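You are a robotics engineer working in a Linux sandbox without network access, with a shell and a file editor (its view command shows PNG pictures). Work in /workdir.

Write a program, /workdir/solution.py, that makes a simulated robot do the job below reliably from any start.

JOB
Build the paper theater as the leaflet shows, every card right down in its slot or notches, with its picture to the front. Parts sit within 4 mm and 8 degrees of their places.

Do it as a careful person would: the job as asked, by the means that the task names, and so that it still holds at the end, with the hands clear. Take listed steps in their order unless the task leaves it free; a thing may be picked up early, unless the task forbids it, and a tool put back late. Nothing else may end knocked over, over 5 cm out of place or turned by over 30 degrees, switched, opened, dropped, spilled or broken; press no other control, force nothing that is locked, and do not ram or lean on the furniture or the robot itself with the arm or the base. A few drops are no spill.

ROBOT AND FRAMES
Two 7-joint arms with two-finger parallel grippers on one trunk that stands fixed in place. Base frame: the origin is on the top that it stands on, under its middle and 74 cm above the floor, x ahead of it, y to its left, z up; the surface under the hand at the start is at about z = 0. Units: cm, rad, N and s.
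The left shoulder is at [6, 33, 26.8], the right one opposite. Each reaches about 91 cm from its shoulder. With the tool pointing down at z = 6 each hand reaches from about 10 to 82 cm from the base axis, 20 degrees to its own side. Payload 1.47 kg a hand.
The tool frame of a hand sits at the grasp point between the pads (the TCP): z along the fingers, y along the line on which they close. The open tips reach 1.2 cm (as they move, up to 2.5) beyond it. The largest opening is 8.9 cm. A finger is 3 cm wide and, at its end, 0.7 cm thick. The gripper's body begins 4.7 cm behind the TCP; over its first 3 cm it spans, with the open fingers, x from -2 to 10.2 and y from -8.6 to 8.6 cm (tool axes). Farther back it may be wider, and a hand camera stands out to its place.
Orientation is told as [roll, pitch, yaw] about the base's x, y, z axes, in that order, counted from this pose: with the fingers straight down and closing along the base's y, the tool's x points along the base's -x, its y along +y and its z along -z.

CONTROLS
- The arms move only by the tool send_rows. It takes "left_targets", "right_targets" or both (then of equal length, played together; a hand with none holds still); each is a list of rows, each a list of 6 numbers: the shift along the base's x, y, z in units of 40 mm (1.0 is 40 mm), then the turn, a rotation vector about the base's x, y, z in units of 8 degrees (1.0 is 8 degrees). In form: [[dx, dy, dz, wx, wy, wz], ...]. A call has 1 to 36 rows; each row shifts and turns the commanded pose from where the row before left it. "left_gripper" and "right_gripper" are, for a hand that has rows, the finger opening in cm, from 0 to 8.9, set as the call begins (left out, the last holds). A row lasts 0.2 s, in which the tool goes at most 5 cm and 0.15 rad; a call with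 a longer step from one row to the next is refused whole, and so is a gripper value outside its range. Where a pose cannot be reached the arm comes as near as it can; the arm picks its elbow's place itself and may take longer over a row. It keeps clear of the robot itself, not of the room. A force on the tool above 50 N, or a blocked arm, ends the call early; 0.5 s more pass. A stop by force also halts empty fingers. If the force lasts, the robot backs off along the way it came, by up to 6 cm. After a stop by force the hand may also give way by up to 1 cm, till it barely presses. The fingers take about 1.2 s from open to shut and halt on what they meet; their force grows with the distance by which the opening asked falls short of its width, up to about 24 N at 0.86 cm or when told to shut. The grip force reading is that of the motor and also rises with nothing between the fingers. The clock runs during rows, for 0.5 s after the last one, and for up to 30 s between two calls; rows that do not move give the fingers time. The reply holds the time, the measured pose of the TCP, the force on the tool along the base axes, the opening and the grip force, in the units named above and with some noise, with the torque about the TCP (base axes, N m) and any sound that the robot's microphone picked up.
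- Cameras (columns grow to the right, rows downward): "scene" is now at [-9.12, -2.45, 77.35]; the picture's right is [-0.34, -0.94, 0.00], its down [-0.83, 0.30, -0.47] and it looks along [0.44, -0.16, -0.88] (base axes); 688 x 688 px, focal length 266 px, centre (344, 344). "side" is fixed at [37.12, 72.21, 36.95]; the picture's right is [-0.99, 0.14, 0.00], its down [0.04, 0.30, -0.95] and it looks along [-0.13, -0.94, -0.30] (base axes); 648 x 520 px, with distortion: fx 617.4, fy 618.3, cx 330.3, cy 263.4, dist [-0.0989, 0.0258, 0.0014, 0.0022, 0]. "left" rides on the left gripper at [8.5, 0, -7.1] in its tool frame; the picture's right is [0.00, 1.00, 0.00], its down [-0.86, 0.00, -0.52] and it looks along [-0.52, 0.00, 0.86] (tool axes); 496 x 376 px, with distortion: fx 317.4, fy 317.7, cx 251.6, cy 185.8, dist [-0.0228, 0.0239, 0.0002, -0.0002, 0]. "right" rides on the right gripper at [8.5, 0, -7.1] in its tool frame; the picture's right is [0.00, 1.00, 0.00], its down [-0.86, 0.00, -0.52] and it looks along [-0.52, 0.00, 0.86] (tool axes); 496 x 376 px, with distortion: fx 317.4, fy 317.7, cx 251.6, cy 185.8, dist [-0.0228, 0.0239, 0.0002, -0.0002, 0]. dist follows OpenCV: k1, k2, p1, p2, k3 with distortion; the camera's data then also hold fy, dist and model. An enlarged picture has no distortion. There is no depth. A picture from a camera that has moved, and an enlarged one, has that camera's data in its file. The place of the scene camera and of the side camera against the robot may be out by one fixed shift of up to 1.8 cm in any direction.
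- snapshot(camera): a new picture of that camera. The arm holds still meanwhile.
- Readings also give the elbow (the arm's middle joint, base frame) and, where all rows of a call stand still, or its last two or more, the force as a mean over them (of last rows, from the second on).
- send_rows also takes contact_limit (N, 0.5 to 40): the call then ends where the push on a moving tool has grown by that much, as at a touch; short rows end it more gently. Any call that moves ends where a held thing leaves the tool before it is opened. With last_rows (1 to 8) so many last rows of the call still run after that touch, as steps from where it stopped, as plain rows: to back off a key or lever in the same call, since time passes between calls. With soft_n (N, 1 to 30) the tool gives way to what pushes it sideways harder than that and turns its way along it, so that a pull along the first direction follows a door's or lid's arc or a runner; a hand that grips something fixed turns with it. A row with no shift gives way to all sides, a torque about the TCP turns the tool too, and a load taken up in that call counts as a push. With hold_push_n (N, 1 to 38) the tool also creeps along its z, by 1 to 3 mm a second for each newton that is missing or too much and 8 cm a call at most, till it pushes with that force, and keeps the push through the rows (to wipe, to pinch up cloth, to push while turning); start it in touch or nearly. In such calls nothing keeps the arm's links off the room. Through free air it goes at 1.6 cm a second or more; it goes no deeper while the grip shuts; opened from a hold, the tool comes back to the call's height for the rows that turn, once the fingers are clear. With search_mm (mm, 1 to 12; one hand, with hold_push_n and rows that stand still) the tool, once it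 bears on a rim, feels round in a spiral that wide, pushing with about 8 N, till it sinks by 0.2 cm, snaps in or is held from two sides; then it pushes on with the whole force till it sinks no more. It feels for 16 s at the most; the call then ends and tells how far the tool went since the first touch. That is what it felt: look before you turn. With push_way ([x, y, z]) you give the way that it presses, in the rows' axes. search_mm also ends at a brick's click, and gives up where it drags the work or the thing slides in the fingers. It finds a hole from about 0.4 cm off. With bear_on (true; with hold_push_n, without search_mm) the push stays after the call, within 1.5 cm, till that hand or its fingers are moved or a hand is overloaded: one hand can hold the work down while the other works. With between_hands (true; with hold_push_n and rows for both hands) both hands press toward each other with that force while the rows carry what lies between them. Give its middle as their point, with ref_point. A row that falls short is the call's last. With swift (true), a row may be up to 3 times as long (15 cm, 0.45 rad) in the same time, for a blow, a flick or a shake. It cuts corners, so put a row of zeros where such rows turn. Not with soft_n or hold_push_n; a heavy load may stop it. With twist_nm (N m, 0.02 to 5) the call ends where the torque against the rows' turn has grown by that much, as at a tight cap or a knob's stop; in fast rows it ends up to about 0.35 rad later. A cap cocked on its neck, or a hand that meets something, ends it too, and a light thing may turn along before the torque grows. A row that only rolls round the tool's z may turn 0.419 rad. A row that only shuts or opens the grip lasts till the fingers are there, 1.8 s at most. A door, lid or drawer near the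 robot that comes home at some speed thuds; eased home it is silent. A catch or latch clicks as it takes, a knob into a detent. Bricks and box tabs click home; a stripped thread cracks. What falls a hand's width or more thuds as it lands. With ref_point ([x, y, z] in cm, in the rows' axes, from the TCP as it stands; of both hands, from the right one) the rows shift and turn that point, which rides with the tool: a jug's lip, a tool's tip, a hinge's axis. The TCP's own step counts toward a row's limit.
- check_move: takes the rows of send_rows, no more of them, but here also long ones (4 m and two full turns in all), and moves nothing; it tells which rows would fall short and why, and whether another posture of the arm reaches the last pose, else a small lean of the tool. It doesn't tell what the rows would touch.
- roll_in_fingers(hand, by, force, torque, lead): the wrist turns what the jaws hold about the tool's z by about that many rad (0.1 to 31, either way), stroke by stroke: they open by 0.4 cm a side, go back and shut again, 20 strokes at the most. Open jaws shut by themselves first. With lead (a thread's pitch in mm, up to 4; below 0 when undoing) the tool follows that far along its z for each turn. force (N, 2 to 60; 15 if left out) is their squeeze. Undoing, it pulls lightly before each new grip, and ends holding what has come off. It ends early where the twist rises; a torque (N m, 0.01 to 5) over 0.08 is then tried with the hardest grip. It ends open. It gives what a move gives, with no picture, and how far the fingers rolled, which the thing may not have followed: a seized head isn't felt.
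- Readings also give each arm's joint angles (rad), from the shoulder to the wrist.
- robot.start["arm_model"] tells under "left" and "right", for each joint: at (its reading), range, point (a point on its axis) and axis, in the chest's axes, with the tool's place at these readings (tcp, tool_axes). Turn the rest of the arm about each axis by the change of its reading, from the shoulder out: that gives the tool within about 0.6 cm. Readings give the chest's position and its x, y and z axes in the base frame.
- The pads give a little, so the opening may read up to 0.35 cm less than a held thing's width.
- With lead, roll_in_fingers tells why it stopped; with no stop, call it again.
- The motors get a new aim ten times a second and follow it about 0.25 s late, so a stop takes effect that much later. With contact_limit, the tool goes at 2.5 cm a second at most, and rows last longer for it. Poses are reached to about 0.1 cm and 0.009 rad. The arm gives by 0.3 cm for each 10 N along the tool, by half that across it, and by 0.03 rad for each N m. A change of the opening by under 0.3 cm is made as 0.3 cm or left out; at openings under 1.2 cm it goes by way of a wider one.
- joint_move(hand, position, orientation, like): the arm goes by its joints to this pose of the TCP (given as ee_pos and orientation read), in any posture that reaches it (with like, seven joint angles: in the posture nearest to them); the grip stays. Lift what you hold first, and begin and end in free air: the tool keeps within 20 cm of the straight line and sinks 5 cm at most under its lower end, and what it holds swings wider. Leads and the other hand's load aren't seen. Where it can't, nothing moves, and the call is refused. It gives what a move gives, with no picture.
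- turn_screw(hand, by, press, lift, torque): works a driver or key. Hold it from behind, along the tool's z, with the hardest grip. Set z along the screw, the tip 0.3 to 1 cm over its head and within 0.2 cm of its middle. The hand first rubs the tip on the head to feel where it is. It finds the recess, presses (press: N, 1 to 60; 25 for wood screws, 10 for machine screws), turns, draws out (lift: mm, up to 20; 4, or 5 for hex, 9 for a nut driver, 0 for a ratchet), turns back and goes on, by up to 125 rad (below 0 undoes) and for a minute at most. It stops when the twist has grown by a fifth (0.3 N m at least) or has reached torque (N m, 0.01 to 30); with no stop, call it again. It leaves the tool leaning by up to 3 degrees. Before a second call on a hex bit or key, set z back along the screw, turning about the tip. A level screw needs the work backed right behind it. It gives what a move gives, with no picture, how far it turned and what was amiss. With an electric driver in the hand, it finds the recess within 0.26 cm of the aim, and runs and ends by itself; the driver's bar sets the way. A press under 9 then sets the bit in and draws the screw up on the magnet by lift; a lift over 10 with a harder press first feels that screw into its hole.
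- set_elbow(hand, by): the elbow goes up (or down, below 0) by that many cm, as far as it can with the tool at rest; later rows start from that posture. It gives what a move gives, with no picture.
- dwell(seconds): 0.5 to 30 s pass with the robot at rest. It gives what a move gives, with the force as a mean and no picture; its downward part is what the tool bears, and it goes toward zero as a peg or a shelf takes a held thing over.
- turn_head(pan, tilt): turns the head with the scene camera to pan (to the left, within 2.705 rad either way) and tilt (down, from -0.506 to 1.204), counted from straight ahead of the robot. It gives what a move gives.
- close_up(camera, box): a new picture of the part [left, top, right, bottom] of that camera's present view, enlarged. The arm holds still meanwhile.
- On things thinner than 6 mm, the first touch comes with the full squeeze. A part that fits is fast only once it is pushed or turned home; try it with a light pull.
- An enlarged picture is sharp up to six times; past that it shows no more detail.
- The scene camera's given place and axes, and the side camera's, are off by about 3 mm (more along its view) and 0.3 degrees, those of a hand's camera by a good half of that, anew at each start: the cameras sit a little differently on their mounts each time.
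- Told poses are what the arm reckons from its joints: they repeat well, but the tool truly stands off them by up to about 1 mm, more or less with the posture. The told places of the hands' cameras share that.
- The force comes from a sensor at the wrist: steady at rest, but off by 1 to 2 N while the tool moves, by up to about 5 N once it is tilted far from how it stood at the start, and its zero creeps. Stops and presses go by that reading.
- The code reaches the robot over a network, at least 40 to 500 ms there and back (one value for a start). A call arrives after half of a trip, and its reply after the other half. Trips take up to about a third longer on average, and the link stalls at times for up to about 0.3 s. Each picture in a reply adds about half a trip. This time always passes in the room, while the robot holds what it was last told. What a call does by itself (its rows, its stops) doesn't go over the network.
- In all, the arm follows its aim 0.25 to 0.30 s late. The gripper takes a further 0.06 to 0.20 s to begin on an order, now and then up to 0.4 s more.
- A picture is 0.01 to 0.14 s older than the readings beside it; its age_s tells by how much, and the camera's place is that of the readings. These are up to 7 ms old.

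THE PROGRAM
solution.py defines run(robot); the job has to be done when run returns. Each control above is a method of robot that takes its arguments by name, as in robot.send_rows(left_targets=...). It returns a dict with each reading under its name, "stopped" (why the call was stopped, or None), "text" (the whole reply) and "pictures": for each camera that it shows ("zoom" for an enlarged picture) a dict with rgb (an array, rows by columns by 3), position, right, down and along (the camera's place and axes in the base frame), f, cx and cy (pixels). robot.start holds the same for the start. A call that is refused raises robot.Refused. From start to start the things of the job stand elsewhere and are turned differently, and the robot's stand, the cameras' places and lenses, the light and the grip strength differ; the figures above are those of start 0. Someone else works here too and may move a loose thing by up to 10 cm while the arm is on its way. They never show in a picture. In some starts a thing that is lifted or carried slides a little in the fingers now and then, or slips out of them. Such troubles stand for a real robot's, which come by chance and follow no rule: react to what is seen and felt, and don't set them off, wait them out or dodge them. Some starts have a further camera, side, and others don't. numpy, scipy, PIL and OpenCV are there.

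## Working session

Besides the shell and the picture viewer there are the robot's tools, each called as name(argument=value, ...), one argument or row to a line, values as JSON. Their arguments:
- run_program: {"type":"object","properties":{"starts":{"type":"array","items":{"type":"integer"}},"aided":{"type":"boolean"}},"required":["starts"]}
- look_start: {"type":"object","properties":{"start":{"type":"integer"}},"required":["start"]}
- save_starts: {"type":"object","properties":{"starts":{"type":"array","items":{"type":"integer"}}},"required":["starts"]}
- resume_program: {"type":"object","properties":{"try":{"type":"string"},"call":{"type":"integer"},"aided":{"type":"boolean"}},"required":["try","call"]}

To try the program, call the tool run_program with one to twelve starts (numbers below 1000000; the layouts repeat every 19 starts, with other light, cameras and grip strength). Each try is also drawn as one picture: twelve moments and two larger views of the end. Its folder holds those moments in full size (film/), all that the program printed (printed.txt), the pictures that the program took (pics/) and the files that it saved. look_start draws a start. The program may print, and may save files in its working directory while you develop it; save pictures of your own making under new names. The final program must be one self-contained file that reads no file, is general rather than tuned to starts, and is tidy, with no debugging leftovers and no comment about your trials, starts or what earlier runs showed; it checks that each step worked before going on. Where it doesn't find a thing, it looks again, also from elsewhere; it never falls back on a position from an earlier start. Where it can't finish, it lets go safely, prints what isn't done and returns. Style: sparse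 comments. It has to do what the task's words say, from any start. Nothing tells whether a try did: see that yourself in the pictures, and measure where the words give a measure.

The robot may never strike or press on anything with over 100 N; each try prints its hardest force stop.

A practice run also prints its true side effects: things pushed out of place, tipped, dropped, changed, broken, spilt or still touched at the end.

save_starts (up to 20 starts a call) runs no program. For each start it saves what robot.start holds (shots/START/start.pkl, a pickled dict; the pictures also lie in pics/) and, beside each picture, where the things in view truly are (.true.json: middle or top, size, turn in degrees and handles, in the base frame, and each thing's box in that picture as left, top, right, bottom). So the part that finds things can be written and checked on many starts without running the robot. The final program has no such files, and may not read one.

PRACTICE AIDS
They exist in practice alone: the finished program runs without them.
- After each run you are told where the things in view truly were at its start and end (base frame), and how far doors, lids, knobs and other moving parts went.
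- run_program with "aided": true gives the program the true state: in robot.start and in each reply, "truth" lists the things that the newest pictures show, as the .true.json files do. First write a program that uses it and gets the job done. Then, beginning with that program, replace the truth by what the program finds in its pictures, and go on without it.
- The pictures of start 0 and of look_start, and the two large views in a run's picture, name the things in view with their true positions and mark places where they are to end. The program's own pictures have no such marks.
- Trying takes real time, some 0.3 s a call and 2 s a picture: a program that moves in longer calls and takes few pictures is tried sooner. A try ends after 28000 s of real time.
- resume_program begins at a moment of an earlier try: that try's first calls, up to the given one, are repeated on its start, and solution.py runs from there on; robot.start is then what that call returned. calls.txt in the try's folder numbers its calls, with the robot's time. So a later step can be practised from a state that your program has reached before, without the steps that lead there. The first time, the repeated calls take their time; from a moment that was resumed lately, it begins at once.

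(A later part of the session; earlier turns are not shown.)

```bash
cd /workdir && cat src/c_vision3.py
```

```text
# ---------------------------------------------------------------- getting hold of a fallen card

MAP_CELL = 0.25
MAP = np.stack(np.meshgrid(np.arange(-30, 74, MAP_CELL), np.arange(-76, 76, MAP_CELL), 0, indexing="ij"), -1)[:, :, 0]
FEET = ((0, 0, 5.7), (6, 33, 7.7), (6, -33, 7.7))
HEADINGS = 24
AWKWARD = 16
GAPE = 1.7

Grasp = namedtuple("Grasp", "cost plan tool opening")
Slide = namedtuple("Slide", "cost hand station tools bears_down")


def table_edge(overview):
    """How far forward the table's front edge lies."""
    x, y = np.arange(3, -28, -0.1), np.r_[-20:-11, 12:21]
    strange = overview.at(np.stack(np.broadcast_arrays(x[None], y[:, None], 0), -1), overview.strange)[1]
    rough = x[np.argmax(np.median(strange, axis=0) > 0)]
    edges = Edges(np.stack(np.broadcast_arrays(rough, y, 0), 1), np.tile([1.0, 0, 0], (len(y), 1)))
    _, off, shows = nearest_edges(overview.view, np.eye(4), edges, None, 0.7)
    return rough + np.median(off[shows]) if shows.any() else -np.inf


def map_cells(points):
    cells = np.rint((points[..., :2] - MAP[0, 0, :2]) / MAP_CELL).astype(int)
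    return tuple(np.clip(cells[..., axis], 0, MAP.shape[axis] - 1) for axis in (0, 1))


def distance_to(mask):
    return cv2.distanceTransform((~mask).astype(np.uint8), cv2.DIST_L2, 5) * MAP_CELL


@functools.cache
def hand_points(opening, step):
    """Points all over the gripper's surface."""
    points = []
    for box in hand_boxes(opening) + np.tile([-0.08, 0.08], 3):
        axes = [np.linspace(a, b, 2 + int((b - a) / step)) for a, b in box.reshape(3, 2)]
        grid = np.stack(np.meshgrid(*axes), -1).reshape(-1, 3)
        points.append(grid[((grid == box[0::2]) | (grid == box[1::2])).any(1)])
    return np.vstack(points)


class Terrain:
    """How high things stand on the table: the known ones, and whatever else the sightings show."""

    def __init__(self, boards, cards, sightings, fallen=np.zeros((0, 3))):
        self.boards, self.edge = boards, table_edge(sightings[0])
        self.standing = np.vstack([apply(card.berth.pose, card.fine) for card in cards])
        bare, covered, under_card = np.zeros((3, *MAP.shape[:2]), bool)
        for sighting in sightings:
            in_sight, strange = sighting.at(MAP, sighting.strange)
            bare |= in_sight & (strange < -0.5)
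            covered |= in_sight & (strange > 0.5)
        under_card[map_cells(fallen)] = True
        to_feet = np.min([norm(MAP[..., :2] - (x, y)) - radius for x, y, radius in FEET], 0)
        things = covered & ~bare & ~grown(under_card, 13) & (to_feet > 1) & (MAP[..., 0] > self.edge + 0.8)
        things = grown(~grown(~things, 5), 5)
        tops = np.zeros(things.shape, np.float32)
        np.maximum.at(tops, map_cells(self.standing), self.standing[:, 2] + 0.1)
        self.heights = np.max([top_under(boards, MAP), cv2.dilate(tops, np.ones((3, 3))), 3.0 * (to_feet < 0),
                               things * np.minimum(10 + 1.2 * distance_to(~things), 27)], 0).astype(np.float32)
        self.heights[MAP[..., 0] < self.edge + 0.25] = -70
        self.highest = cv2.dilate(self.heights, cv2.getStructuringElement(cv2.MORPH_ELLIPSE, (37, 37)))

    def under(self, points):
        return self.heights[map_cells(points)]

    def around(self, points):
        return self.highest[map_cells(points)]

    def clearance(self, tools, opening, step=0.6):
        """How high the gripper is above all things, for each of its poses."""
        tools = np.asarray(tools)
        points = hand_points(opening, step) @ tools[..., :3, :3].swapaxes(-1, -2) + tools[..., None, :3, 3]
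        return (points[..., 2] - self.under(points)).min(-1)


@functools.cache
def all_grips(card):
    """The usual grips, and others all round the outline that give the pads enough to hold."""
    grips, flat = list(card.grips), card.fine[:, ::2]
    for lean in np.radians(np.arange(-165, 181, 15)):
        axes = np.array([(math.cos(lean), -math.sin(lean)), (-math.sin(lean), -math.cos(lean))])
        across, along = axes @ flat.T
        for aside in np.linspace(across.min() + 0.7, across.max() - 0.7, 2 * int(np.ptp(across) / 2.4) + 1):
            beneath = along[np.abs(across - aside) < 1.4]
            for depth in (2.1, 1.6, 1.2):
                tip = beneath.min() + depth
                area, (u, z) = 0.04 * (beneath < tip).sum(), (aside, tip) @ axes
                leverage = abs(aside - axes[0] @ card.centre[::2])
                if area > 1.2:
                    grips.append(Grip(u, z, lean, 1.5 + 2 * min(abs(lean), 1.5) + 0.25 * leverage
                                      + 0.8 * short_of(area, 4) + 1.5 * short_of(depth, 2)))
    body = hand_boxes(1)[14:]
    return [grip for grip in grips
            if max(box_distance(body, apply(holding(grip, flip), card.points)) for flip in (0, np.pi)) > 0.3]


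def is_awkward(grip, flip):
    """Whether a card held so cannot be stood up."""
    return abs(grip.lean) > deg(80) or holding(grip, flip)[0, 2] < -0.1


def cheapest_ways(costs, start, turn_length):
    """From a start in a grid of costs by heading, x and y: the cost of getting to each node, and the node before."""
    nodes = np.arange(costs.size).reshape(costs.shape)
    links = []
    for step in ((1, 0, 0), (0, 1, 0), (0, 0, 1), (0, 1, 1), (0, 1, -1)):
        weights = (costs + np.roll(costs, step, (0, 1, 2))) / 2 * (turn_length if step[0] else math.hypot(*step))
        usable = np.isfinite(weights)
        links.append((weights[usable], nodes[usable], np.roll(nodes, step, (0, 1, 2))[usable]))
    weights, heads, tails = map(np.concatenate, zip(*links))
    graph = csr_matrix((weights, (heads, tails)), (costs.size,) * 2)
    totals, before = dijkstra(graph, directed=False, indices=nodes[start], return_predecessors=True)
    return totals.reshape(costs.shape), before


def way_back(before, shape, node):
    """The indices of the nodes from the start to this one."""
    way = [np.ravel_multi_index(node, shape)]
    while before[way[0]] >= 0:
        way.insert(0, before[way[0]])
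    return np.unravel_index(way + way[-1:], shape)


class Salvage:
    """Plans for a card that lies at some pose: to take it by its faces, or to slide it to the table's edge for that."""

    def __init__(self, planner, card, pose, terrain, failed):
        self.planner, self.card, self.pose, self.terrain, self.failed = planner, card, pose, terrain, failed
        self.centre, self.slope = apply(pose, card.centre), math.acos(min(abs(pose[2, 1]), 1))
        self.landing = functools.cache(self.best_landing)

    def best_landing(self, hand, grip, flip):
        if is_awkward(grip, flip):
            return Landing(AWKWARD, None, None, None)
        return self.planner.landing(self.card, hand, holding(grip, flip), self.card.seats, self.card.rests, AWKWARD)

    def hand_cost(self, hand):
        return 0.06 * norm(self.centre - self.planner.arms[hand].points[0])

    def doubt(self, hand, tool):
        """What speaks against a tool pose because ones like it have failed."""
        return sum((3 + 2 * (hand == its_hand)) * are_close(tool, other, 2.5, 0.4)
                   + 1.5 * are_close(tool, other, 1.5, 4) for its_hand, other in self.failed)

    def approach(self, hand, tool, card_pose, opening):
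        """The station for moving the open fingers over a card's edge; its cost tells of any crowding."""
        points = apply(card_pose, self.card.points)
        local = apply(inverse(tool), points)
        back = tool @ shift(z=local[np.abs(local[:, 0]) < 2, 2].min() - TIP - 1.2)
        way = [tool, (tool + back) / 2] + [shift(z=up) @ back for up in (0, 2, 5, 9, 14)]
        gap = self.terrain.clearance(way, opening).min()
        if gap < 0 or min(box_distance(hand_boxes(opening), apply(inverse(pose), points)) for pose in way) < 0.35:
            return Station(99, back, None)
        station = self.planner.station(hand, back, max(CRUISE + 5 - back[2, 3], 5), self.terrain, [tool])
        return station._replace(cost=station.cost + 8 * short_of(gap, 0.3))

    def grasp(self):
        """The best way to take the card as it lies; one that leads to no berth is awkward."""
        options = []
        for grip, flip in itertools.product(all_grips(self.card), (0, np.pi)):
            square = self.pose @ inverse(holding(grip, flip))
            for pitch, wider in ((0, 0), (20, 0.2), (-20, 0.2), (40, 0.5), (-40, 0.5)):
                cost = grip.cost + AWKWARD * is_awkward(grip, flip) + (pitch / 16) ** 2
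                tool = square @ shift(z=TIP - 0.6) @ turn(x=deg(pitch)) @ shift(z=0.6 - TIP)
                if tool[2, 2] < 0.3 and self.terrain.clearance(tool, GAPE + wider, 20) > 0:
                    options += [(cost + self.hand_cost(hand) + self.doubt(hand, tool),
                                 hand, grip, flip, tool, GAPE + wider) for hand in HANDS]
        best = Grasp(TOO_COSTLY, None, None, None)
        for cost, hand, grip, flip, tool, opening in sorted(options, key=lambda option: option[0])[:600]:
            if cost + 1 >= best.cost:
                break
            pick = self.approach(hand, tool, self.pose, opening)
            if cost + pick.cost < best.cost:
                landing = self.landing(hand, grip, flip)
                cost += pick.cost + (landing.cost if cost < AWKWARD or landing.berth else 0)
                plan = Plan(cost, hand, holding(grip, flip), pick, landing)
                best = min(best, Grasp(cost, plan, tool, opening), key=by_cost)
        return best

    def way_out(self, tool):
        """Shifts that thread the grasped card out from under standing ones, and up."""
        level = np.cross(self.pose[:3, 1], (0, 0, 1))
        shifts = 0.35 * np.moveaxis(np.mgrid[-45:46, -20:42], 0, -1) @ (level, (0, 0, 1))
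        standing, rim = apply(inverse(self.pose), self.terrain.standing), apply(self.pose, self.card.points)

        def cost(way):
            own_way = way @ self.pose[:3, :3]
            in_plane = standing[np.abs(standing[:, 1] - own_way[1]) < 0.17] - own_way
            height = (rim[:, 2] + way[2] - top_under(self.terrain.boards, rim + way)).min()
            gap = self.card.tree.query(in_plane, distance_upper_bound=0.8)[0].min(initial=height + 0.3)
            is_barred = min(gap, self.terrain.clearance(shift(*way) @ tool, 0.3)) < 0
            return 1 + 60 * short_of(gap, 0.8) ** 3 + 1e4 * is_barred

        costs = np.full((1, *shifts.shape[:2]), np.inf)
        costs[0, 1:, 1:] = np.apply_along_axis(cost, 2, shifts[1:, 1:])
        totals, before = cheapest_ways(costs, (0, 45, 20), 1)
        return shifts[way_back(before, costs.shape, (0, totals[0, :, -1].argmin(), shifts.shape[1] - 1))[1:]]

    def edge_goals(self, hand):
        """By heading, poses of the card part way over the table's edge at which a level hand takes it well."""
        card, edge = self.card, self.terrain.edge
        lying = (shift(z=HALF_THICK) @ turn(z=yaw_of(self.pose)) @ turn(x=math.copysign(np.pi / 2, self.pose[2, 1]))
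                 @ shift(*-card.centre))
        grips = [(grip, flip) for grip in all_grips(card) for flip in (0, np.pi) if not is_awkward(grip, flip)]
        holds = np.array([holding(*grip) for grip in grips])
        for heading in range(HEADINGS):
            pose = turn(z=2 * np.pi * heading / HEADINGS) @ lying
            tools = pose @ inverse(holds)
            inside = -0.3 - tools[:, 0] @ (0, 0, TIP, 1) - 1.55 * np.abs(tools[:, 0, 0])
            costs = [grip.cost for grip, _ in grips] + 12 * (1 - tools[:, 0, 2]) + short_of(inside, 1.5)
            usable = np.flatnonzero((tools[:, 0, 2] > 0.85) & (inside > 0.7))
            for k in sorted(usable, key=costs.item)[:4]:
                landing = self.landing(hand, *grips[k])
                if landing.berth:
                    forward = shift(edge + inside[k])
                    yield costs[k] + landing.cost, heading, forward @ tools[k], forward @ pose
                    break

    def sliding_costs(self, nodes):
        """What it costs to have the card at nodes of the map, by its heading, and how much of it is on obstacles."""
        terrain, rim = self.terrain, apply(self.pose, self.card.points)
        blocked = terrain.heights > 0.3
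        for board in terrain.boards:
            if rim[:, 2].min() > board.top - 0.3 and top_under([board], self.centre):
                blocked &= (top_under([board], MAP) == 0) | (terrain.heights > board.top + 0.3)
        nearness = short_of(distance_to(blocked), 1.6) ** 2 + 3 * blocked
        overlaps = np.zeros((2, HEADINGS, *blocked[nodes].shape))
        for k in range(HEADINGS):
            footprint = np.zeros((101, 101), np.float32)
            flat = apply(turn(z=2 * np.pi * k / HEADINGS) @ shift(*-self.centre) @ self.pose, self.card.fine)
            footprint[tuple(np.rint(flat[:, :2].T / MAP_CELL).astype(int) + 50)] = MAP_CELL ** 2
            overlaps[:, k] = [cv2.filter2D(np.float32(field), -1, footprint)[nodes] for field in (blocked, nearness)]
        inside = MAP[nodes][..., 0] - terrain.edge
        costs = (1 + np.maximum(overlaps[1], 0) + 0.3 * short_of(distance_to(terrain.heights > 6)[nodes], 8)
                 + sum(0.4 * short_of(norm(MAP[nodes] - (x, y, 0)), radius + 8) for x, y, radius in FEET)
                 + 2 * short_of(inside, 4) + np.where(inside > 0.2, 0, np.inf))
        costs[:, [0, -1]] = costs[:, :, [0, -1]] = np.inf
        return costs, overlaps[0]

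    def way_to_edge(self):
        """Moves (x, y, yaw) from where the card lies, about a cm apart, along the best way to the table's edge."""
        cell = map_cells(self.centre)
        nodes = tuple(slice(index % 4, None, 4) for index in cell)
        start, places = (0, cell[0] // 4, cell[1] // 4), MAP[nodes][..., :2]
        away = norm(places - self.centre[:2])
        costs, overlap = self.sliding_costs(nodes)
        costs[overlap > 0.3 + overlap[start] * (away < 9)] = np.inf
        elbow_room = distance_to(self.terrain.heights > 0.3)[nodes] - norm(self.card.points - self.card.centre).max()
        totals, before = cheapest_ways(costs, start, 4 + 0.02 * away + 0.5 * short_of(elbow_room, 4))
        ends = []
        for hand, arm in self.planner.arms.items():
            for cost, heading, tool, goal in self.edge_goals(hand):
                row = np.abs(places[:, 0, 0] - apply(goal, self.card.centre)[0] - 0.3).argmin()
                for column, y in enumerate(places[0, :, 1]):
                    total = totals[heading, row, column] + 8 * cost + 0.5 * (abs(y - arm.points[0, 1]) - 17) ** 2
                    ends.append((total, hand, shift(y=y) @ tool, shift(y=y) @ goal, (heading, row, column)))
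        for total, hand, tool, goal, node in sorted(ends, key=lambda end: end[0])[:80]:
            if total < np.inf and self.approach(hand, tool, goal, GAPE).cost + self.doubt(hand, tool) < 6:
                headings, rows, columns = way_back(before, costs.shape, node)
                way = places[rows, columns] - self.centre[:2]
                way[0], way[-1] = 0, (apply(goal, self.card.centre) - self.centre)[:2]
                way[1:-1] = gaussian_filter1d(way, 1.5, axis=0, mode="nearest")[1:-1]
                return np.column_stack([way, np.unwrap(2 * np.pi * headings / HEADINGS)])
        return None

    def motions(self, moves):
        return shift(*self.centre) @ np.array([planar(*move) for move in moves]) @ shift(*-self.centre)

    def presses(self, moves):
        """Ways for the shut fingertips to bear on the card and take it along: their costs and the tool's poses."""
        card, motions = self.card, self.motions(moves)
        firm = cv2.erode(card.mask, np.ones((8, 8)), borderValue=0)[::4, ::4]
        spots = apply(self.pose, upright(np.argwhere(firm.T) * 0.4 - (10, 0))) + (0, 0, HALF_THICK)
        hollow = spots[:, 2] - self.terrain.under(spots) - 2 * HALF_THICK
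        costs = 0.3 * norm(spots - self.centre) + 3 * short_of(-hollow, -0.15)
        usable = np.flatnonzero(hollow < 1.3)
        for k in {*spread_over(usable, 12), usable[costs[usable].argmin()]} if len(usable) else ():
            levels = self.terrain.under(spots[k] + motions[:, :3, 3] - (0.4, 0, 0))
            count = np.argmin(np.r_[np.abs(levels - levels[0]) < 0.2, False])
            for yaw, lean in itertools.product(np.radians(np.arange(0, 360, 30)), np.radians([0, 25, -25])):
                tool = shift(*spots[k]) @ turn(z=yaw) @ turn(y=lean) @ shift(-1.3 * np.sign(lean)) @ ON_TIPTOE
                # Dragged along the line on which they close, the fingers chatter.
                chatter = abs(tool[:2, 1] @ moves[-1, :2]) / (norm(moves[-1]) + 0.01)
                cost = costs[k] + 6 * abs(lean) + 4 * chatter ** 2 + 12 * (1 - count / len(moves))
                yield cost, motions[:count] @ tool

    def shoves(self, move):
        """Ways for the side of the shut fingers to push on a jutting part of the card, for about this move."""
        points, spread = apply(self.pose, self.card.points), 1.5 * norm(self.card.inside - self.card.centre).mean()
        wanted = move * (1, 1, spread)
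        for bearing in np.radians(np.arange(0, 360, 20)):
            frame = planar(*self.centre[:2], bearing)
            along, across, heights = apply(inverse(frame), points).T
            jutting = np.flatnonzero(along < np.where(np.abs(across - across[:, None]) < 1, along, np.inf).min(1) + 0.2)
            for first in jutting[np.unique(np.round(3.5 * across[jutting] / spread), return_index=True)[1]]:
                effect = np.r_[frame[:2, 0], -across[first] / spread]
                likeness = effect @ wanted / (norm(effect) * norm(wanted))
                touching = frame @ shift(along[first], across[first])
                level = self.terrain.under(apply(touching, corners((-4.3, -0.6, -0.8, 0.8, 0, 0)))).max()
                if likeness > 0.4 and 0 <= level < heights[first] + 0.05:
                    steps = np.linspace(0, effect / (1, 1, spread) * norm(wanted) / norm(effect), 8)
                    motions = self.motions([(*apply(turn(z=yaw / 2), (x, y, 0))[:2], yaw) for x, y, yaw in steps])
                    hindered = np.mean(self.terrain.under(apply(motions[-1], points)) > heights + 0.2)
                    for lean, flip in itertools.product((0, deg(25)), (0, np.pi)):
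                        stance = shift(z=level) @ turn(y=lean) @ shift(-1.55) @ turn(z=flip) @ ON_TIPTOE
                        ready = touching @ shift(-1) @ stance
                        passed = apply(inverse(ready), np.vstack([points, points - (0, 0, 2)]))
                        if box_distance(hand_boxes(0), passed) > 0.3:
                            cost = 12 * (1 - likeness + hindered ** 0.5) + 4 * lean
                            yield cost, np.array([ready, *motions @ touching @ stance])

    def slide(self):
        """The best way to get the card a stage on; a turn, and the last bit to the edge, are stages of their own."""
        way = self.way_to_edge() if self.slope < deg(42) else None
        if way is None:
            return None
        straight = np.argmax(np.r_[way[:, 2] != 0, True])
        count = straight - 4 * (straight == len(way) > 10)
        if self.slope > deg(4):
            rim = apply(self.pose, self.card.points)
            lies_flat = [self.terrain.under(rim + (x, y, 0)).max() < 0.3 for x, y, _ in way]
            count = min(count, 4 + np.argmax(lies_flat + [True]))
        must_turn = straight < min(4, len(way))
        handicap = -8 if must_turn or self.slope > deg(14) else 8
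        move = way[min(straight + 3, len(way) - 1) if must_turn else min(count - 1, 7)]
        strokes = ([(cost + max(-handicap, 0), tools, True) for cost, tools in self.presses(way[:count])]
                   + [(cost + max(handicap, 0), tools, False) for cost, tools in self.shoves(move)])
        options = []
        for cost, tools, bears_down in strokes:
            if len(tools):
                inside = (tools @ inverse(tools[1 - bears_down]))[:, 0] @ np.r_[self.centre, 1] - self.terrain.edge
                going = (self.terrain.clearance(shift(z=0.5) @ tools, 0, 1.6) > 0) & (bears_down | (inside > 2.5))
                reach = np.argmin(np.r_[going, False])
                for count, hand in itertools.product({reach, reach // 2, reach // 4}, HANDS):
                    if count > 2 - bears_down:
                        shortness = 12 * (1 - count / len(tools)) + 8 / count
                        options.append((cost + shortness + self.hand_cost(hand) + self.doubt(hand, tools[0]),
                                        hand, tools[:count], bears_down))
        best = Slide(TOO_COSTLY, *[None] * 4)
        for cost, hand, tools, bears_down in sorted(options, key=lambda option: option[0])[:200]:
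            if cost + 1 >= best.cost:
                break
            if self.terrain.clearance(shift(z=0.5) @ tools, 0).min() > 0:
                rise = CRUISE + 3 - tools[0, 2, 3]
                station = self.planner.station(hand, tools[0], rise, self.terrain, tools[::-3][::-1])
                best = min(best, Slide(cost + station.cost, hand, station, tools, bears_down), key=by_cost)
        return best if best.hand else None


def laying_station(planner, terrain, card, hand, hold):
    """The station for setting a held card down aslant where the table is bare, so that it comes to lie flat."""
    room = distance_to((terrain.heights > 0.3) | (terrain.heights < 0))
    points, options = apply(hold, card.points), []
    for yaw, tilt in itertools.product(np.radians(np.arange(0, 360, 30)), (deg(45), -deg(45))):
        tool = turn(z=yaw) @ turn(x=tilt) @ TOOL_DOWN
        lowest = apply(tool, np.vstack([points, hand_points(3, 20)]))[:, 2].min()
        tool = shift(*-apply(tool @ hold, card.centre)[:2], 0.5 - lowest) @ tool
        lying = apply(tool, points * (1, 1, 1.4) - (0, 0, 0.4 * points[:, 2].max()))
        for x, y in itertools.product(range(4, 25, 4), range(-24, 25, 4)):
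            crowding = short_of(room[map_cells(lying + (x, y, 0))].min(), 4)
            far = math.hypot(x - 8, y - 16 * planner.arms[hand].side)
            options.append((crowding ** 2 + 0.1 * far, shift(x, y) @ tool))
    best = Station(TOO_COSTLY, None, None)
    for cost, tool in sorted(options, key=lambda option: option[0]):
        if cost + 1 >= best.cost:
            break
        away = tool @ shift(z=-7)
        if terrain.clearance([tool, away, shift(z=4) @ tool], 3).min() > 0:
            station = planner.station(hand, tool, CRUISE, terrain, [away])
            best = min(best, station._replace(cost=cost + station.cost), key=by_cost)
    if best.posture is None:
        raise Trouble("there is no room to lay the card down")
    return best
```

```bash
cd /workdir && cat src/e_job.py | head -420
```

```text
# ---------------------------------------------------------------- getting about

class Mover:
    """Moves the arms, one at a time, and keeps track of the card that one of them carries."""

    def __init__(self, robot):
        self.rig = Rig(robot)
        self.base, self.holders, self.cards = make_kit()
        self.boards = [self.base, *self.holders]
        self.planner = Planner(robot.start, self.base, self.cards)
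        self.hand, self.card, self.hold = None, None, None
        self.trail = []

    def load(self, hand):
        """Points of the card that a hand carries, in its tool frame."""
        if self.card is not None and hand == self.hand:
            return apply(self.hold, self.card.points[::5])
        return None

    def note_place(self, card, pose):
        self.trail = [apply(pose, card.centre) * (1, 1, 0), *self.trail[:1]]

    def check_grip(self):
        self.note_place(self.card, self.rig.tool(self.hand) @ self.hold)
        if self.rig.opening(self.hand) < 0.12:
            self.card.berth, self.card = None, None
            raise Trouble("the card has slipped out of the fingers")

    def clear_upward(self, hand):
        """Lifts a hand, and what it holds, above the cards."""
        lowest = self.planner.gaps(hand, self.rig.joints(hand)[None], self.load(hand))[2][0]
        if lowest < CRUISE - 2:
            self.rig.rise(hand, CRUISE - lowest)

    def swing(self, hand, posture, halvings=2):
        """Goes by the joints; a refused move is halved, and in the end gone in a straight line."""
        pose = self.planner.arms[hand].tool_poses(posture[None])[0]
        try:
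            return self.rig.swing(hand, pose, posture)
        except Trouble:
            if not halvings:
                return self.rig.line(hand, [pose])
            return all(self.swing(hand, q, halvings - 1) for q in ((self.rig.joints(hand) + posture) / 2, posture))

    def travel(self, hand, posture):
        if np.abs(self.rig.joints(hand) - posture).max() < 0.03:
            return
        self.clear_upward(hand)
        load = self.load(hand)
        carried = knuckles(self.rig.opening(hand)) if load is None else load
        for q in self.planner.route(hand, self.rig.joints(hand), posture, carried):
            arrived = self.swing(hand, q)
            if load is not None:
                self.check_grip()
            if not (arrived or self.rig.felt_a_drop() and self.swing(hand, q)):
                raise OutOfReach(f"the {hand} arm was stopped on its way")

    def park(self, *hands):
        for hand in hands:
            if np.abs(self.rig.joints(hand) - PARKED).max() > 0.3:
                self.travel(hand, PARKED)

    def go(self, hand, station):
        self.park(other_hand(hand))
        self.travel(hand, station.posture)

    def descend(self, hand, pose, plumb=0.4):
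        """Goes down to a pose in free air; after a plumb stretch the arm's error is steady and can be allowed for."""
        for _ in range(2):
            if self.rig.line(hand, [shift(z=plumb) @ pose, pose], 0.5, 5, rest=1):
                self.rig.aim[hand] = self.rig.tool(hand)
                return
            self.rig.rise(hand, 0.5)
        raise Trouble("the hand met something on its way down")


# ---------------------------------------------------------------- looking

TABLE = ((30, -5), (24, 58))
BALL = 1.15 * np.vstack([np.eye(3), -np.eye(3), corners((-0.58, 0.58) * 3)])
PALE_FACED = ("fence",)
INSPECTION = (((50, 90, 130), 15), ((90, 270), -12))
# Bearings from which to look for a fallen card, and how sure of its pose one must be to stop after them.
HUNT_ROUNDS = (((90, 270), 1.3), ((0, 180), 1.05), ((45, 135, 270), 0.9), ((90, 225, 315), 0.75))


class Surveyor(Mover):
    """Finds the boards, the cameras' errors and fallen cards."""

    def __init__(self, robot):
        super().__init__(robot)
        self.mount_error = {hand: np.eye(4) for hand in HANDS}
        self.head_error = {hand: np.eye(4) for hand in HANDS}
        self.overview = None

    def standing(self):
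        return [card for card in self.cards if card.berth]

    def cards_on(self, board):
        return [(card, card.berth.local) for card in self.standing() if card.berth.board is board]

    def own_view(self, hand):
        """A hand camera's picture, without what the fingers and their card hide."""
        view, tool = self.rig.snapshot(hand), self.rig.tool(hand)
        view.pose = view.pose @ self.mount_error[hand]
        solids = hand_solids(tool, self.rig.opening(hand), 14)
        if self.load(hand) is not None:
            solids += card_solids(self.card, tool @ self.hold, lean=0)
        return view.behind(solids)

    def head_view(self, points, hand):
        """An enlarged picture from the head, placed as a hand's readings have it."""
        view = self.rig.close_up(apply(inverse(self.head_error[hand]), points))
        view.pose = self.head_error[hand] @ view.pose
        return view

    def table_view(self, points):
        """A picture from the head without what the arms hide."""
        spheres = np.vstack([arm.spheres(self.rig.joints(hand)[None])[0] for hand, arm in self.planner.arms.items()])
        return self.head_view(points, HANDS[0]).behind([centre + radius * BALL for *centre, radius in spheres])

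    def search(self, view, board):
        """Looks for a board in a picture: anywhere at first, later round its last place."""
        last, cards = board.pose, self.cards_on(board)
        guesses = list(board_guesses(view, board, *(TABLE if last is None else (last[:2, 3], (13, 13))), 3))
        fits = []
        for guess in guesses + ([] if last is None else [last]):
            for _ in range(3):
                guess = guess @ turn(z=np.pi)
                if last is not None and abs(wrap(yaw_of(guess) - yaw_of(last))) > 1.2:
                    continue
                fit = fit_board(view, board, guess, cards, 2)
                guess = levelled(fit.pose) if fit.quality > 0.65 else guess
                is_good = fit.quality > 0.65 + 8 / (fit.count + 1)
                if is_good and (last is not None or self.is_known_by_its_cards(view, fit, cards)):
                    fits.append(fit)
        if fits:
            ranks = [fit.quality + fit.count / 500 - 0.4 * is_a_slot_off(view, board, fit.pose, cards) for fit in fits]
            board.pose, board.just_found = levelled(fits[np.argmax(ranks)].pose), True
        return bool(fits)

    @staticmethod
    def is_known_by_its_cards(view, fit, cards):
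        if not cards:
            return fit.quality > 0.8 and fit.count > 70
        card, local = max(cards, key=lambda item: item[0].height)
        share, in_sight = max(tint_share(view, card, fit.pose @ local @ turn(x=lean)) for lean in (-0.06, 0, 0.06))
        return share > 0.35 and in_sight > 0.6

    def lookouts(self, near):
        """Pictures of the table, from the head and then from the hands."""
        for x, y in near:
            yield self.table_view(corners((x - 24, x + 24, y - 30, y + 30, 0, 2)))
        for x, y in near:
            for hand in sorted(HANDS, key=lambda hand: -y * self.planner.arms[hand].side):
                poses = [shift(x, y, 36) @ turn(z=deg(yaw)) @ shift(-12) @ TOOL_DOWN for yaw in (0, 60, -60, 180)]
                try:
                    self.go(hand, self.planner.best_station(hand, poses))
                except OutOfReach:
                    continue
                if self.load(hand) is None:
                    self.rig.fingers(hand, WIDE_OPEN)
                yield self.own_view(hand)

    def find(self, *boards):
        self.park(*HANDS)
        near = [board.pose[:2, 3] for board in boards if board.pose is not None]
        missing = list(boards)
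        for view in self.lookouts(near or [(30, -5), (30, 25), (28, -38)]):
            missing = [board for board in missing if not self.search(view, board)]
            if not missing:
                return
        raise NotFound(f"the {missing[0].name} was not found")

    def find_again(self, board):
        """A board that turns out to have stayed put keeps its pose, even if the next looks at it are poor."""
        last = board.pose
        self.find(board)
        if are_close(last, board.pose, 0.4, 0.025):
            board.pose, board.vouched_for = last, True

    def check_boards(self):
        """Looks from the head whether the boards still stand where they did."""
        self.park(*HANDS)
        view = self.table_view(np.vstack([apply(board.pose, corners((-11, 11, -9, 9, 0, 0))) for board in self.boards]))
        for board in self.boards:
            if fit_board(view, board, board.pose, self.cards_on(board), 0).quality < 0.55:
                with contextlib.suppress(Trouble):
                    self.find_again(board)

    def look(self, hand, board):
        """Takes a board's pose anew from the hand above it."""
        view, last = self.own_view(hand), board.pose
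        for reach in (0, 1.5):
            fit = fit_board(view, board, last, self.cards_on(board), reach)
            if fit.quality > (0.7 if board.just_found or not reach else 0.85) and fit.count > 10:
                board.pose, board.just_found = levelled(fit.pose), False
                return
        if not board.vouched_for:
            raise Moved(board)

    def calibrate_mount(self, hand):
        """Turns the hand above the bare base, which shows how its camera truly sits."""
        base = self.base
        x, y = base.pose[:2, 3]
        poses = [shift(max(x, 20), y, 22) @ turn(z=yaw) @ TOOL_DOWN for yaw in np.radians([0, 90, 180, 270])]
        posture = self.planner.best_station(hand, poses).posture
        self.park(other_hand(hand))
        self.rig.fingers(hand, WIDE_OPEN)
        views = []
        for roll in (-2.3, -0.77, 0.77, 2.3):
            self.travel(hand, np.r_[posture[:6], roll])
            self.rig.pause(hand)
            views.append(self.own_view(hand))
        for view in views[::-1]:
            fits = [fit_board(view, base, base.pose @ turn(z=yaw), [], 3) for yaw in (0, np.pi)]
            error, fit = camera_fix(views, base, levelled(max(fits, key=lambda fit: fit.quality).pose))
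            if fit.quality > 0.8:
                self.mount_error[hand], base.pose = self.mount_error[hand] @ error, fit.pose
                return
        raise Moved(base)

    def base_from_head(self):
        """Where the head camera, as it is told to sit, sees the bare base."""
        self.park(*HANDS)
        view = self.rig.close_up(apply(self.base.pose, corners((-14, 14, -11, 11, 0, 2))))
        fit = fit_board(view, self.base, self.base.pose, [], 3)
        for _ in range(3):
            fit = refine(view, fit.pose, board_edges(self.base, view.eye(fit.pose)), WOOD, (1, 1, 1, 1e-3, 1e-3, 0.01))
        if fit.quality < 0.7:
            raise Moved(self.base)
        return fit.pose

    def calibrate(self, hand):
        """Ties a hand's camera and the head camera to that hand's readings."""
        before = self.base_from_head()
        self.calibrate_mount(hand)
        after = self.base_from_head()
        if norm(after[:2, 3] - before[:2, 3]) > 0.3 or norm(rotvec(inverse(before) @ after)) > 0.02:
            raise Moved(self.base)
        self.head_error[hand] = self.base.pose @ inverse(after)
        return True

    def sighting(self, view, middle, viewer=None):
        spheres = [MAST_SPHERES]
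        for hand, arm in self.planner.arms.items():
            spheres.append(arm.spheres(self.rig.joints(hand)[None])[0, (arm.links < 6) | (hand != viewer)])
        return Sighting(view, self.boards, self.standing(), np.vstack(spheres) + (0, 0, 0, 1.2), middle)

    def survey(self):
        """Takes the view of the whole table, by which other things are later told from a fallen card."""
        self.find(*self.holders)
        self.overview = self.sighting(self.head_view(corners((-10, 55, -55, 50, 0, 0)), HANDS[0]), np.array([25, 0, 0]))
        return True

    def nearer_hand(self, place):
        return min(HANDS, key=lambda hand: norm(self.planner.arms[hand].points[0] - place))

    def hand_sightings(self, hand, aim, bearings, slant=15):
        """Sightings of a place along bearings that count from the slots of the nearest board."""
        yaw = yaw_of(min(self.boards, key=lambda board: norm(board.pose[:3, 3] - aim)).pose)
        self.rig.fingers(hand, WIDE_OPEN)
        for bearing in bearings:
            station = self.planner.view_station(hand, aim, yaw + deg(bearing), deg(slant))
            if station.posture is not None:
                with contextlib.suppress(OutOfReach):
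                    self.go(hand, station)
                    self.rig.pause(hand)
                    yield self.sighting(self.own_view(hand), aim, hand)

    def astray(self):
        """Looks at the theater from the front and from above; gives the cards that are not right down, and how."""
        self.check_boards()
        middle = apply(self.base.pose, (0, 0, 5))
        hand, marks = self.nearer_hand(middle), {card: [] for card in self.cards if card.home}
        for bearings, slant in INSPECTION:
            for sighting in self.hand_sightings(hand, middle, bearings, slant):
                fit = fit_board(sighting.view, self.base, self.base.pose, self.cards_on(self.base), 0)
                if fit.quality > 0.65:
                    self.base.pose = levelled(fit.pose)
                    for card in marks:
                        others = [other for other in self.standing() if other is not card]
                        marks[card].append(rim_marks(sighting.view, card, others))
        found = []
        for card in filter(marks.get, marks):
            shown, in_sight = sum(marks[card])
            shares = shown / (in_sight + 5)
            sure = shares - np.maximum(0.06, 9 / (in_sight + 5))
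            if in_sight[0] > 12 and shares[0] < max(sure.max(), 0 if card.name in PALE_FACED else 0.17):
                found.append((card, card.stances()[sure.argmax() if shares.max() > 0.17 else 0]))
        return found

    def hunt(self, card, middle, doubted):
        """Looks round a place from ever more sides; gives how sure it is, the card's pose and the sightings."""
        hunt, aim = Hunt(card, middle, self.boards, self.overview), middle
        hand = self.nearer_hand(middle)
        self.park(*HANDS)
        hunt.add(self.sighting(self.head_view(middle + corners((-22, 22, -22, 22, 0, 0)), hand), middle))
        for bearings, wanted in HUNT_ROUNDS:
            for sighting in self.hand_sightings(hand, aim * (1, 1, 0) + (0, 0, 2), bearings):
                hunt.add(sighting)
            pose, rank, lead = hunt.verdict(self.standing(), doubted)
            sureness, centre = rank + min(lead, 0.4), apply(pose, card.centre)
            if sureness > wanted and norm((centre - aim)[:2]) < 10 and len(hunt.sightings) > 1:
                break
            aim = centre if sureness > 0.7 else middle
        return sureness, pose, hunt.sightings

    def locate(self, card, tried):
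        """Hunts for a card where it was last held, then before that, then all over the table."""
        places = self.trail + [np.array([x, y, 0.0]) for x, y in ((14, 0), (30, 25), (30, -28), (40, 0))]
        self.check_boards()
        results = []
        for middle, wanted in zip(places, np.linspace(1.1, 0.55, len(places))):
            results.append(self.hunt(card, middle, tried.poses))
            sureness, pose, sightings = max(results, key=lambda result: result[0])
            if sureness > min(wanted, 0.6 if card.jolts or tried.vain_hunts > 5 else 1.1):
                return pose, sightings
            tried.vain_hunts += 1
        raise GivenUp(f"the {card.name} has dropped and was not found")


# ---------------------------------------------------------------- the job

SEATED = 0.3
ATTEMPTS = 50
MOST_JOLTS = 3
INSPECTED_AFTER = ("fence", "right rail", "cloud hanger")
SLOT_TRIES = [(0, 0), (0, 0.11), (0, -0.11), (0.22, 0.05), (-0.22, -0.05), (0, 0.22), (0, -0.22),
              (-0.22, 0.1), (0.22, -0.1)]
NOTCH_TRIES = [(0, 0), (0.25, 0), (-0.25, 0), (0, 0.25), (0, -0.25)]


class Record:
    """What has been tried with the card at hand."""

    def __init__(self, card):
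        self.plans, self.tools, self.poses = [], [], []
        self.misses = self.dead_ends = self.vain_hunts = 0
        self.presses = max(card.jolts - 1, 0)
        self.origin = card.rests[0]


class Builder(Surveyor):
    """Takes each card to its place."""

    def __init__(self, robot):
        super().__init__(robot)
        self.plan = self.tried = None

    def shut_on(self, card, hand, hold, opening):
        """Shuts the fingers; tells whether they hold a card, which may still be askew between them."""
        self.rig.fingers(hand, 0)
        if not 0.12 < self.rig.opening(hand) < max(0.7, opening - 0.8):
            self.rig.fingers(hand, opening)
            return False
        self.hand, self.card, self.hold = hand, card, hold
        self.tried.misses, card.stance = 0, np.eye(4)
        return True

    def lift(self, way_out):
        self.rig.follow(self.hand, way_out, 0.4)
        self.check_grip()
        self.card.berth = None
        self.clear_upward(self.hand)
        self.check_grip()

    def pick(self, card):
        self.plan = plan = self.planner.plan(card, self.tried.plans)
        hand, berth = plan.hand, card.berth
        self.rig.fingers(hand, pick_opening(card))
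        self.go(hand, plan.pick)
        self.look(hand, berth.board)
        self.tried.origin, self.trail = berth, []
        self.note_place(card, berth.pose)
        fingers_in = card.height - apply(inverse(plan.hold), corners(hand_boxes(0)[0]))[:, 2].min()
        try:
            self.descend(hand, berth.pose @ shift(z=fingers_in + 1) @ inverse(plan.hold))
            self.look(hand, berth.board)
            self.descend(hand, berth.pose @ inverse(plan.hold), fingers_in + 0.6)
            if not self.shut_on(card, hand, plan.hold, pick_opening(card)):
                raise Trouble("the fingers did not close on the card")
        except (Moved, OutOfReach):
            raise
        except Trouble:
            self.tried.plans.append(plan)
            card.berth = None
            raise
        self.lift([(0, 0, berth.depth + 0.7)])

    def show(self):
        """Holds the card up to the head camera, if need be both ways round, to see how it sits in the fingers."""
        hand, card = self.hand, self.card
        ends = [self.rig.joints(hand)] + ([self.plan.landing.station.posture] if self.plan.landing.berth else [])
        margin = 7 if self.tried.misses % 2 else 3.5
        around = corners((-card.half_width - margin, card.half_width + margin, 0, 0, -margin, card.height + margin))
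        stations = self.planner.show_stations(hand, self.load(hand))
        for station in sorted(stations, key=lambda station: norm(station.posture - ends).sum()):
            self.go(hand, station)
            self.rig.pause(hand)
            self.check_grip()
            tool = self.rig.tool(hand)
            view = self.head_view(apply(tool @ self.hold, around), hand)
            tool = fit_finger(view, tool)
            fit = fit_held(view.behind(hand_solids(tool, 0.3)), card, tool, self.hold)
            if fit.quality > (0.68 if self.tried.misses > 1 else 0.76):
                self.hold = inverse(tool) @ fit.pose
                card.facing_known = True
                return
        raise Trouble("the head camera does not make out the card in the fingers")

    def tool_for(self, pose):
        return pose @ inverse(self.hold)

    def height_above(self, pose):
        """How far the held card is above a pose."""
        return (inverse(pose) @ self.rig.tool(self.hand) @ self.hold)[2, 3]
```

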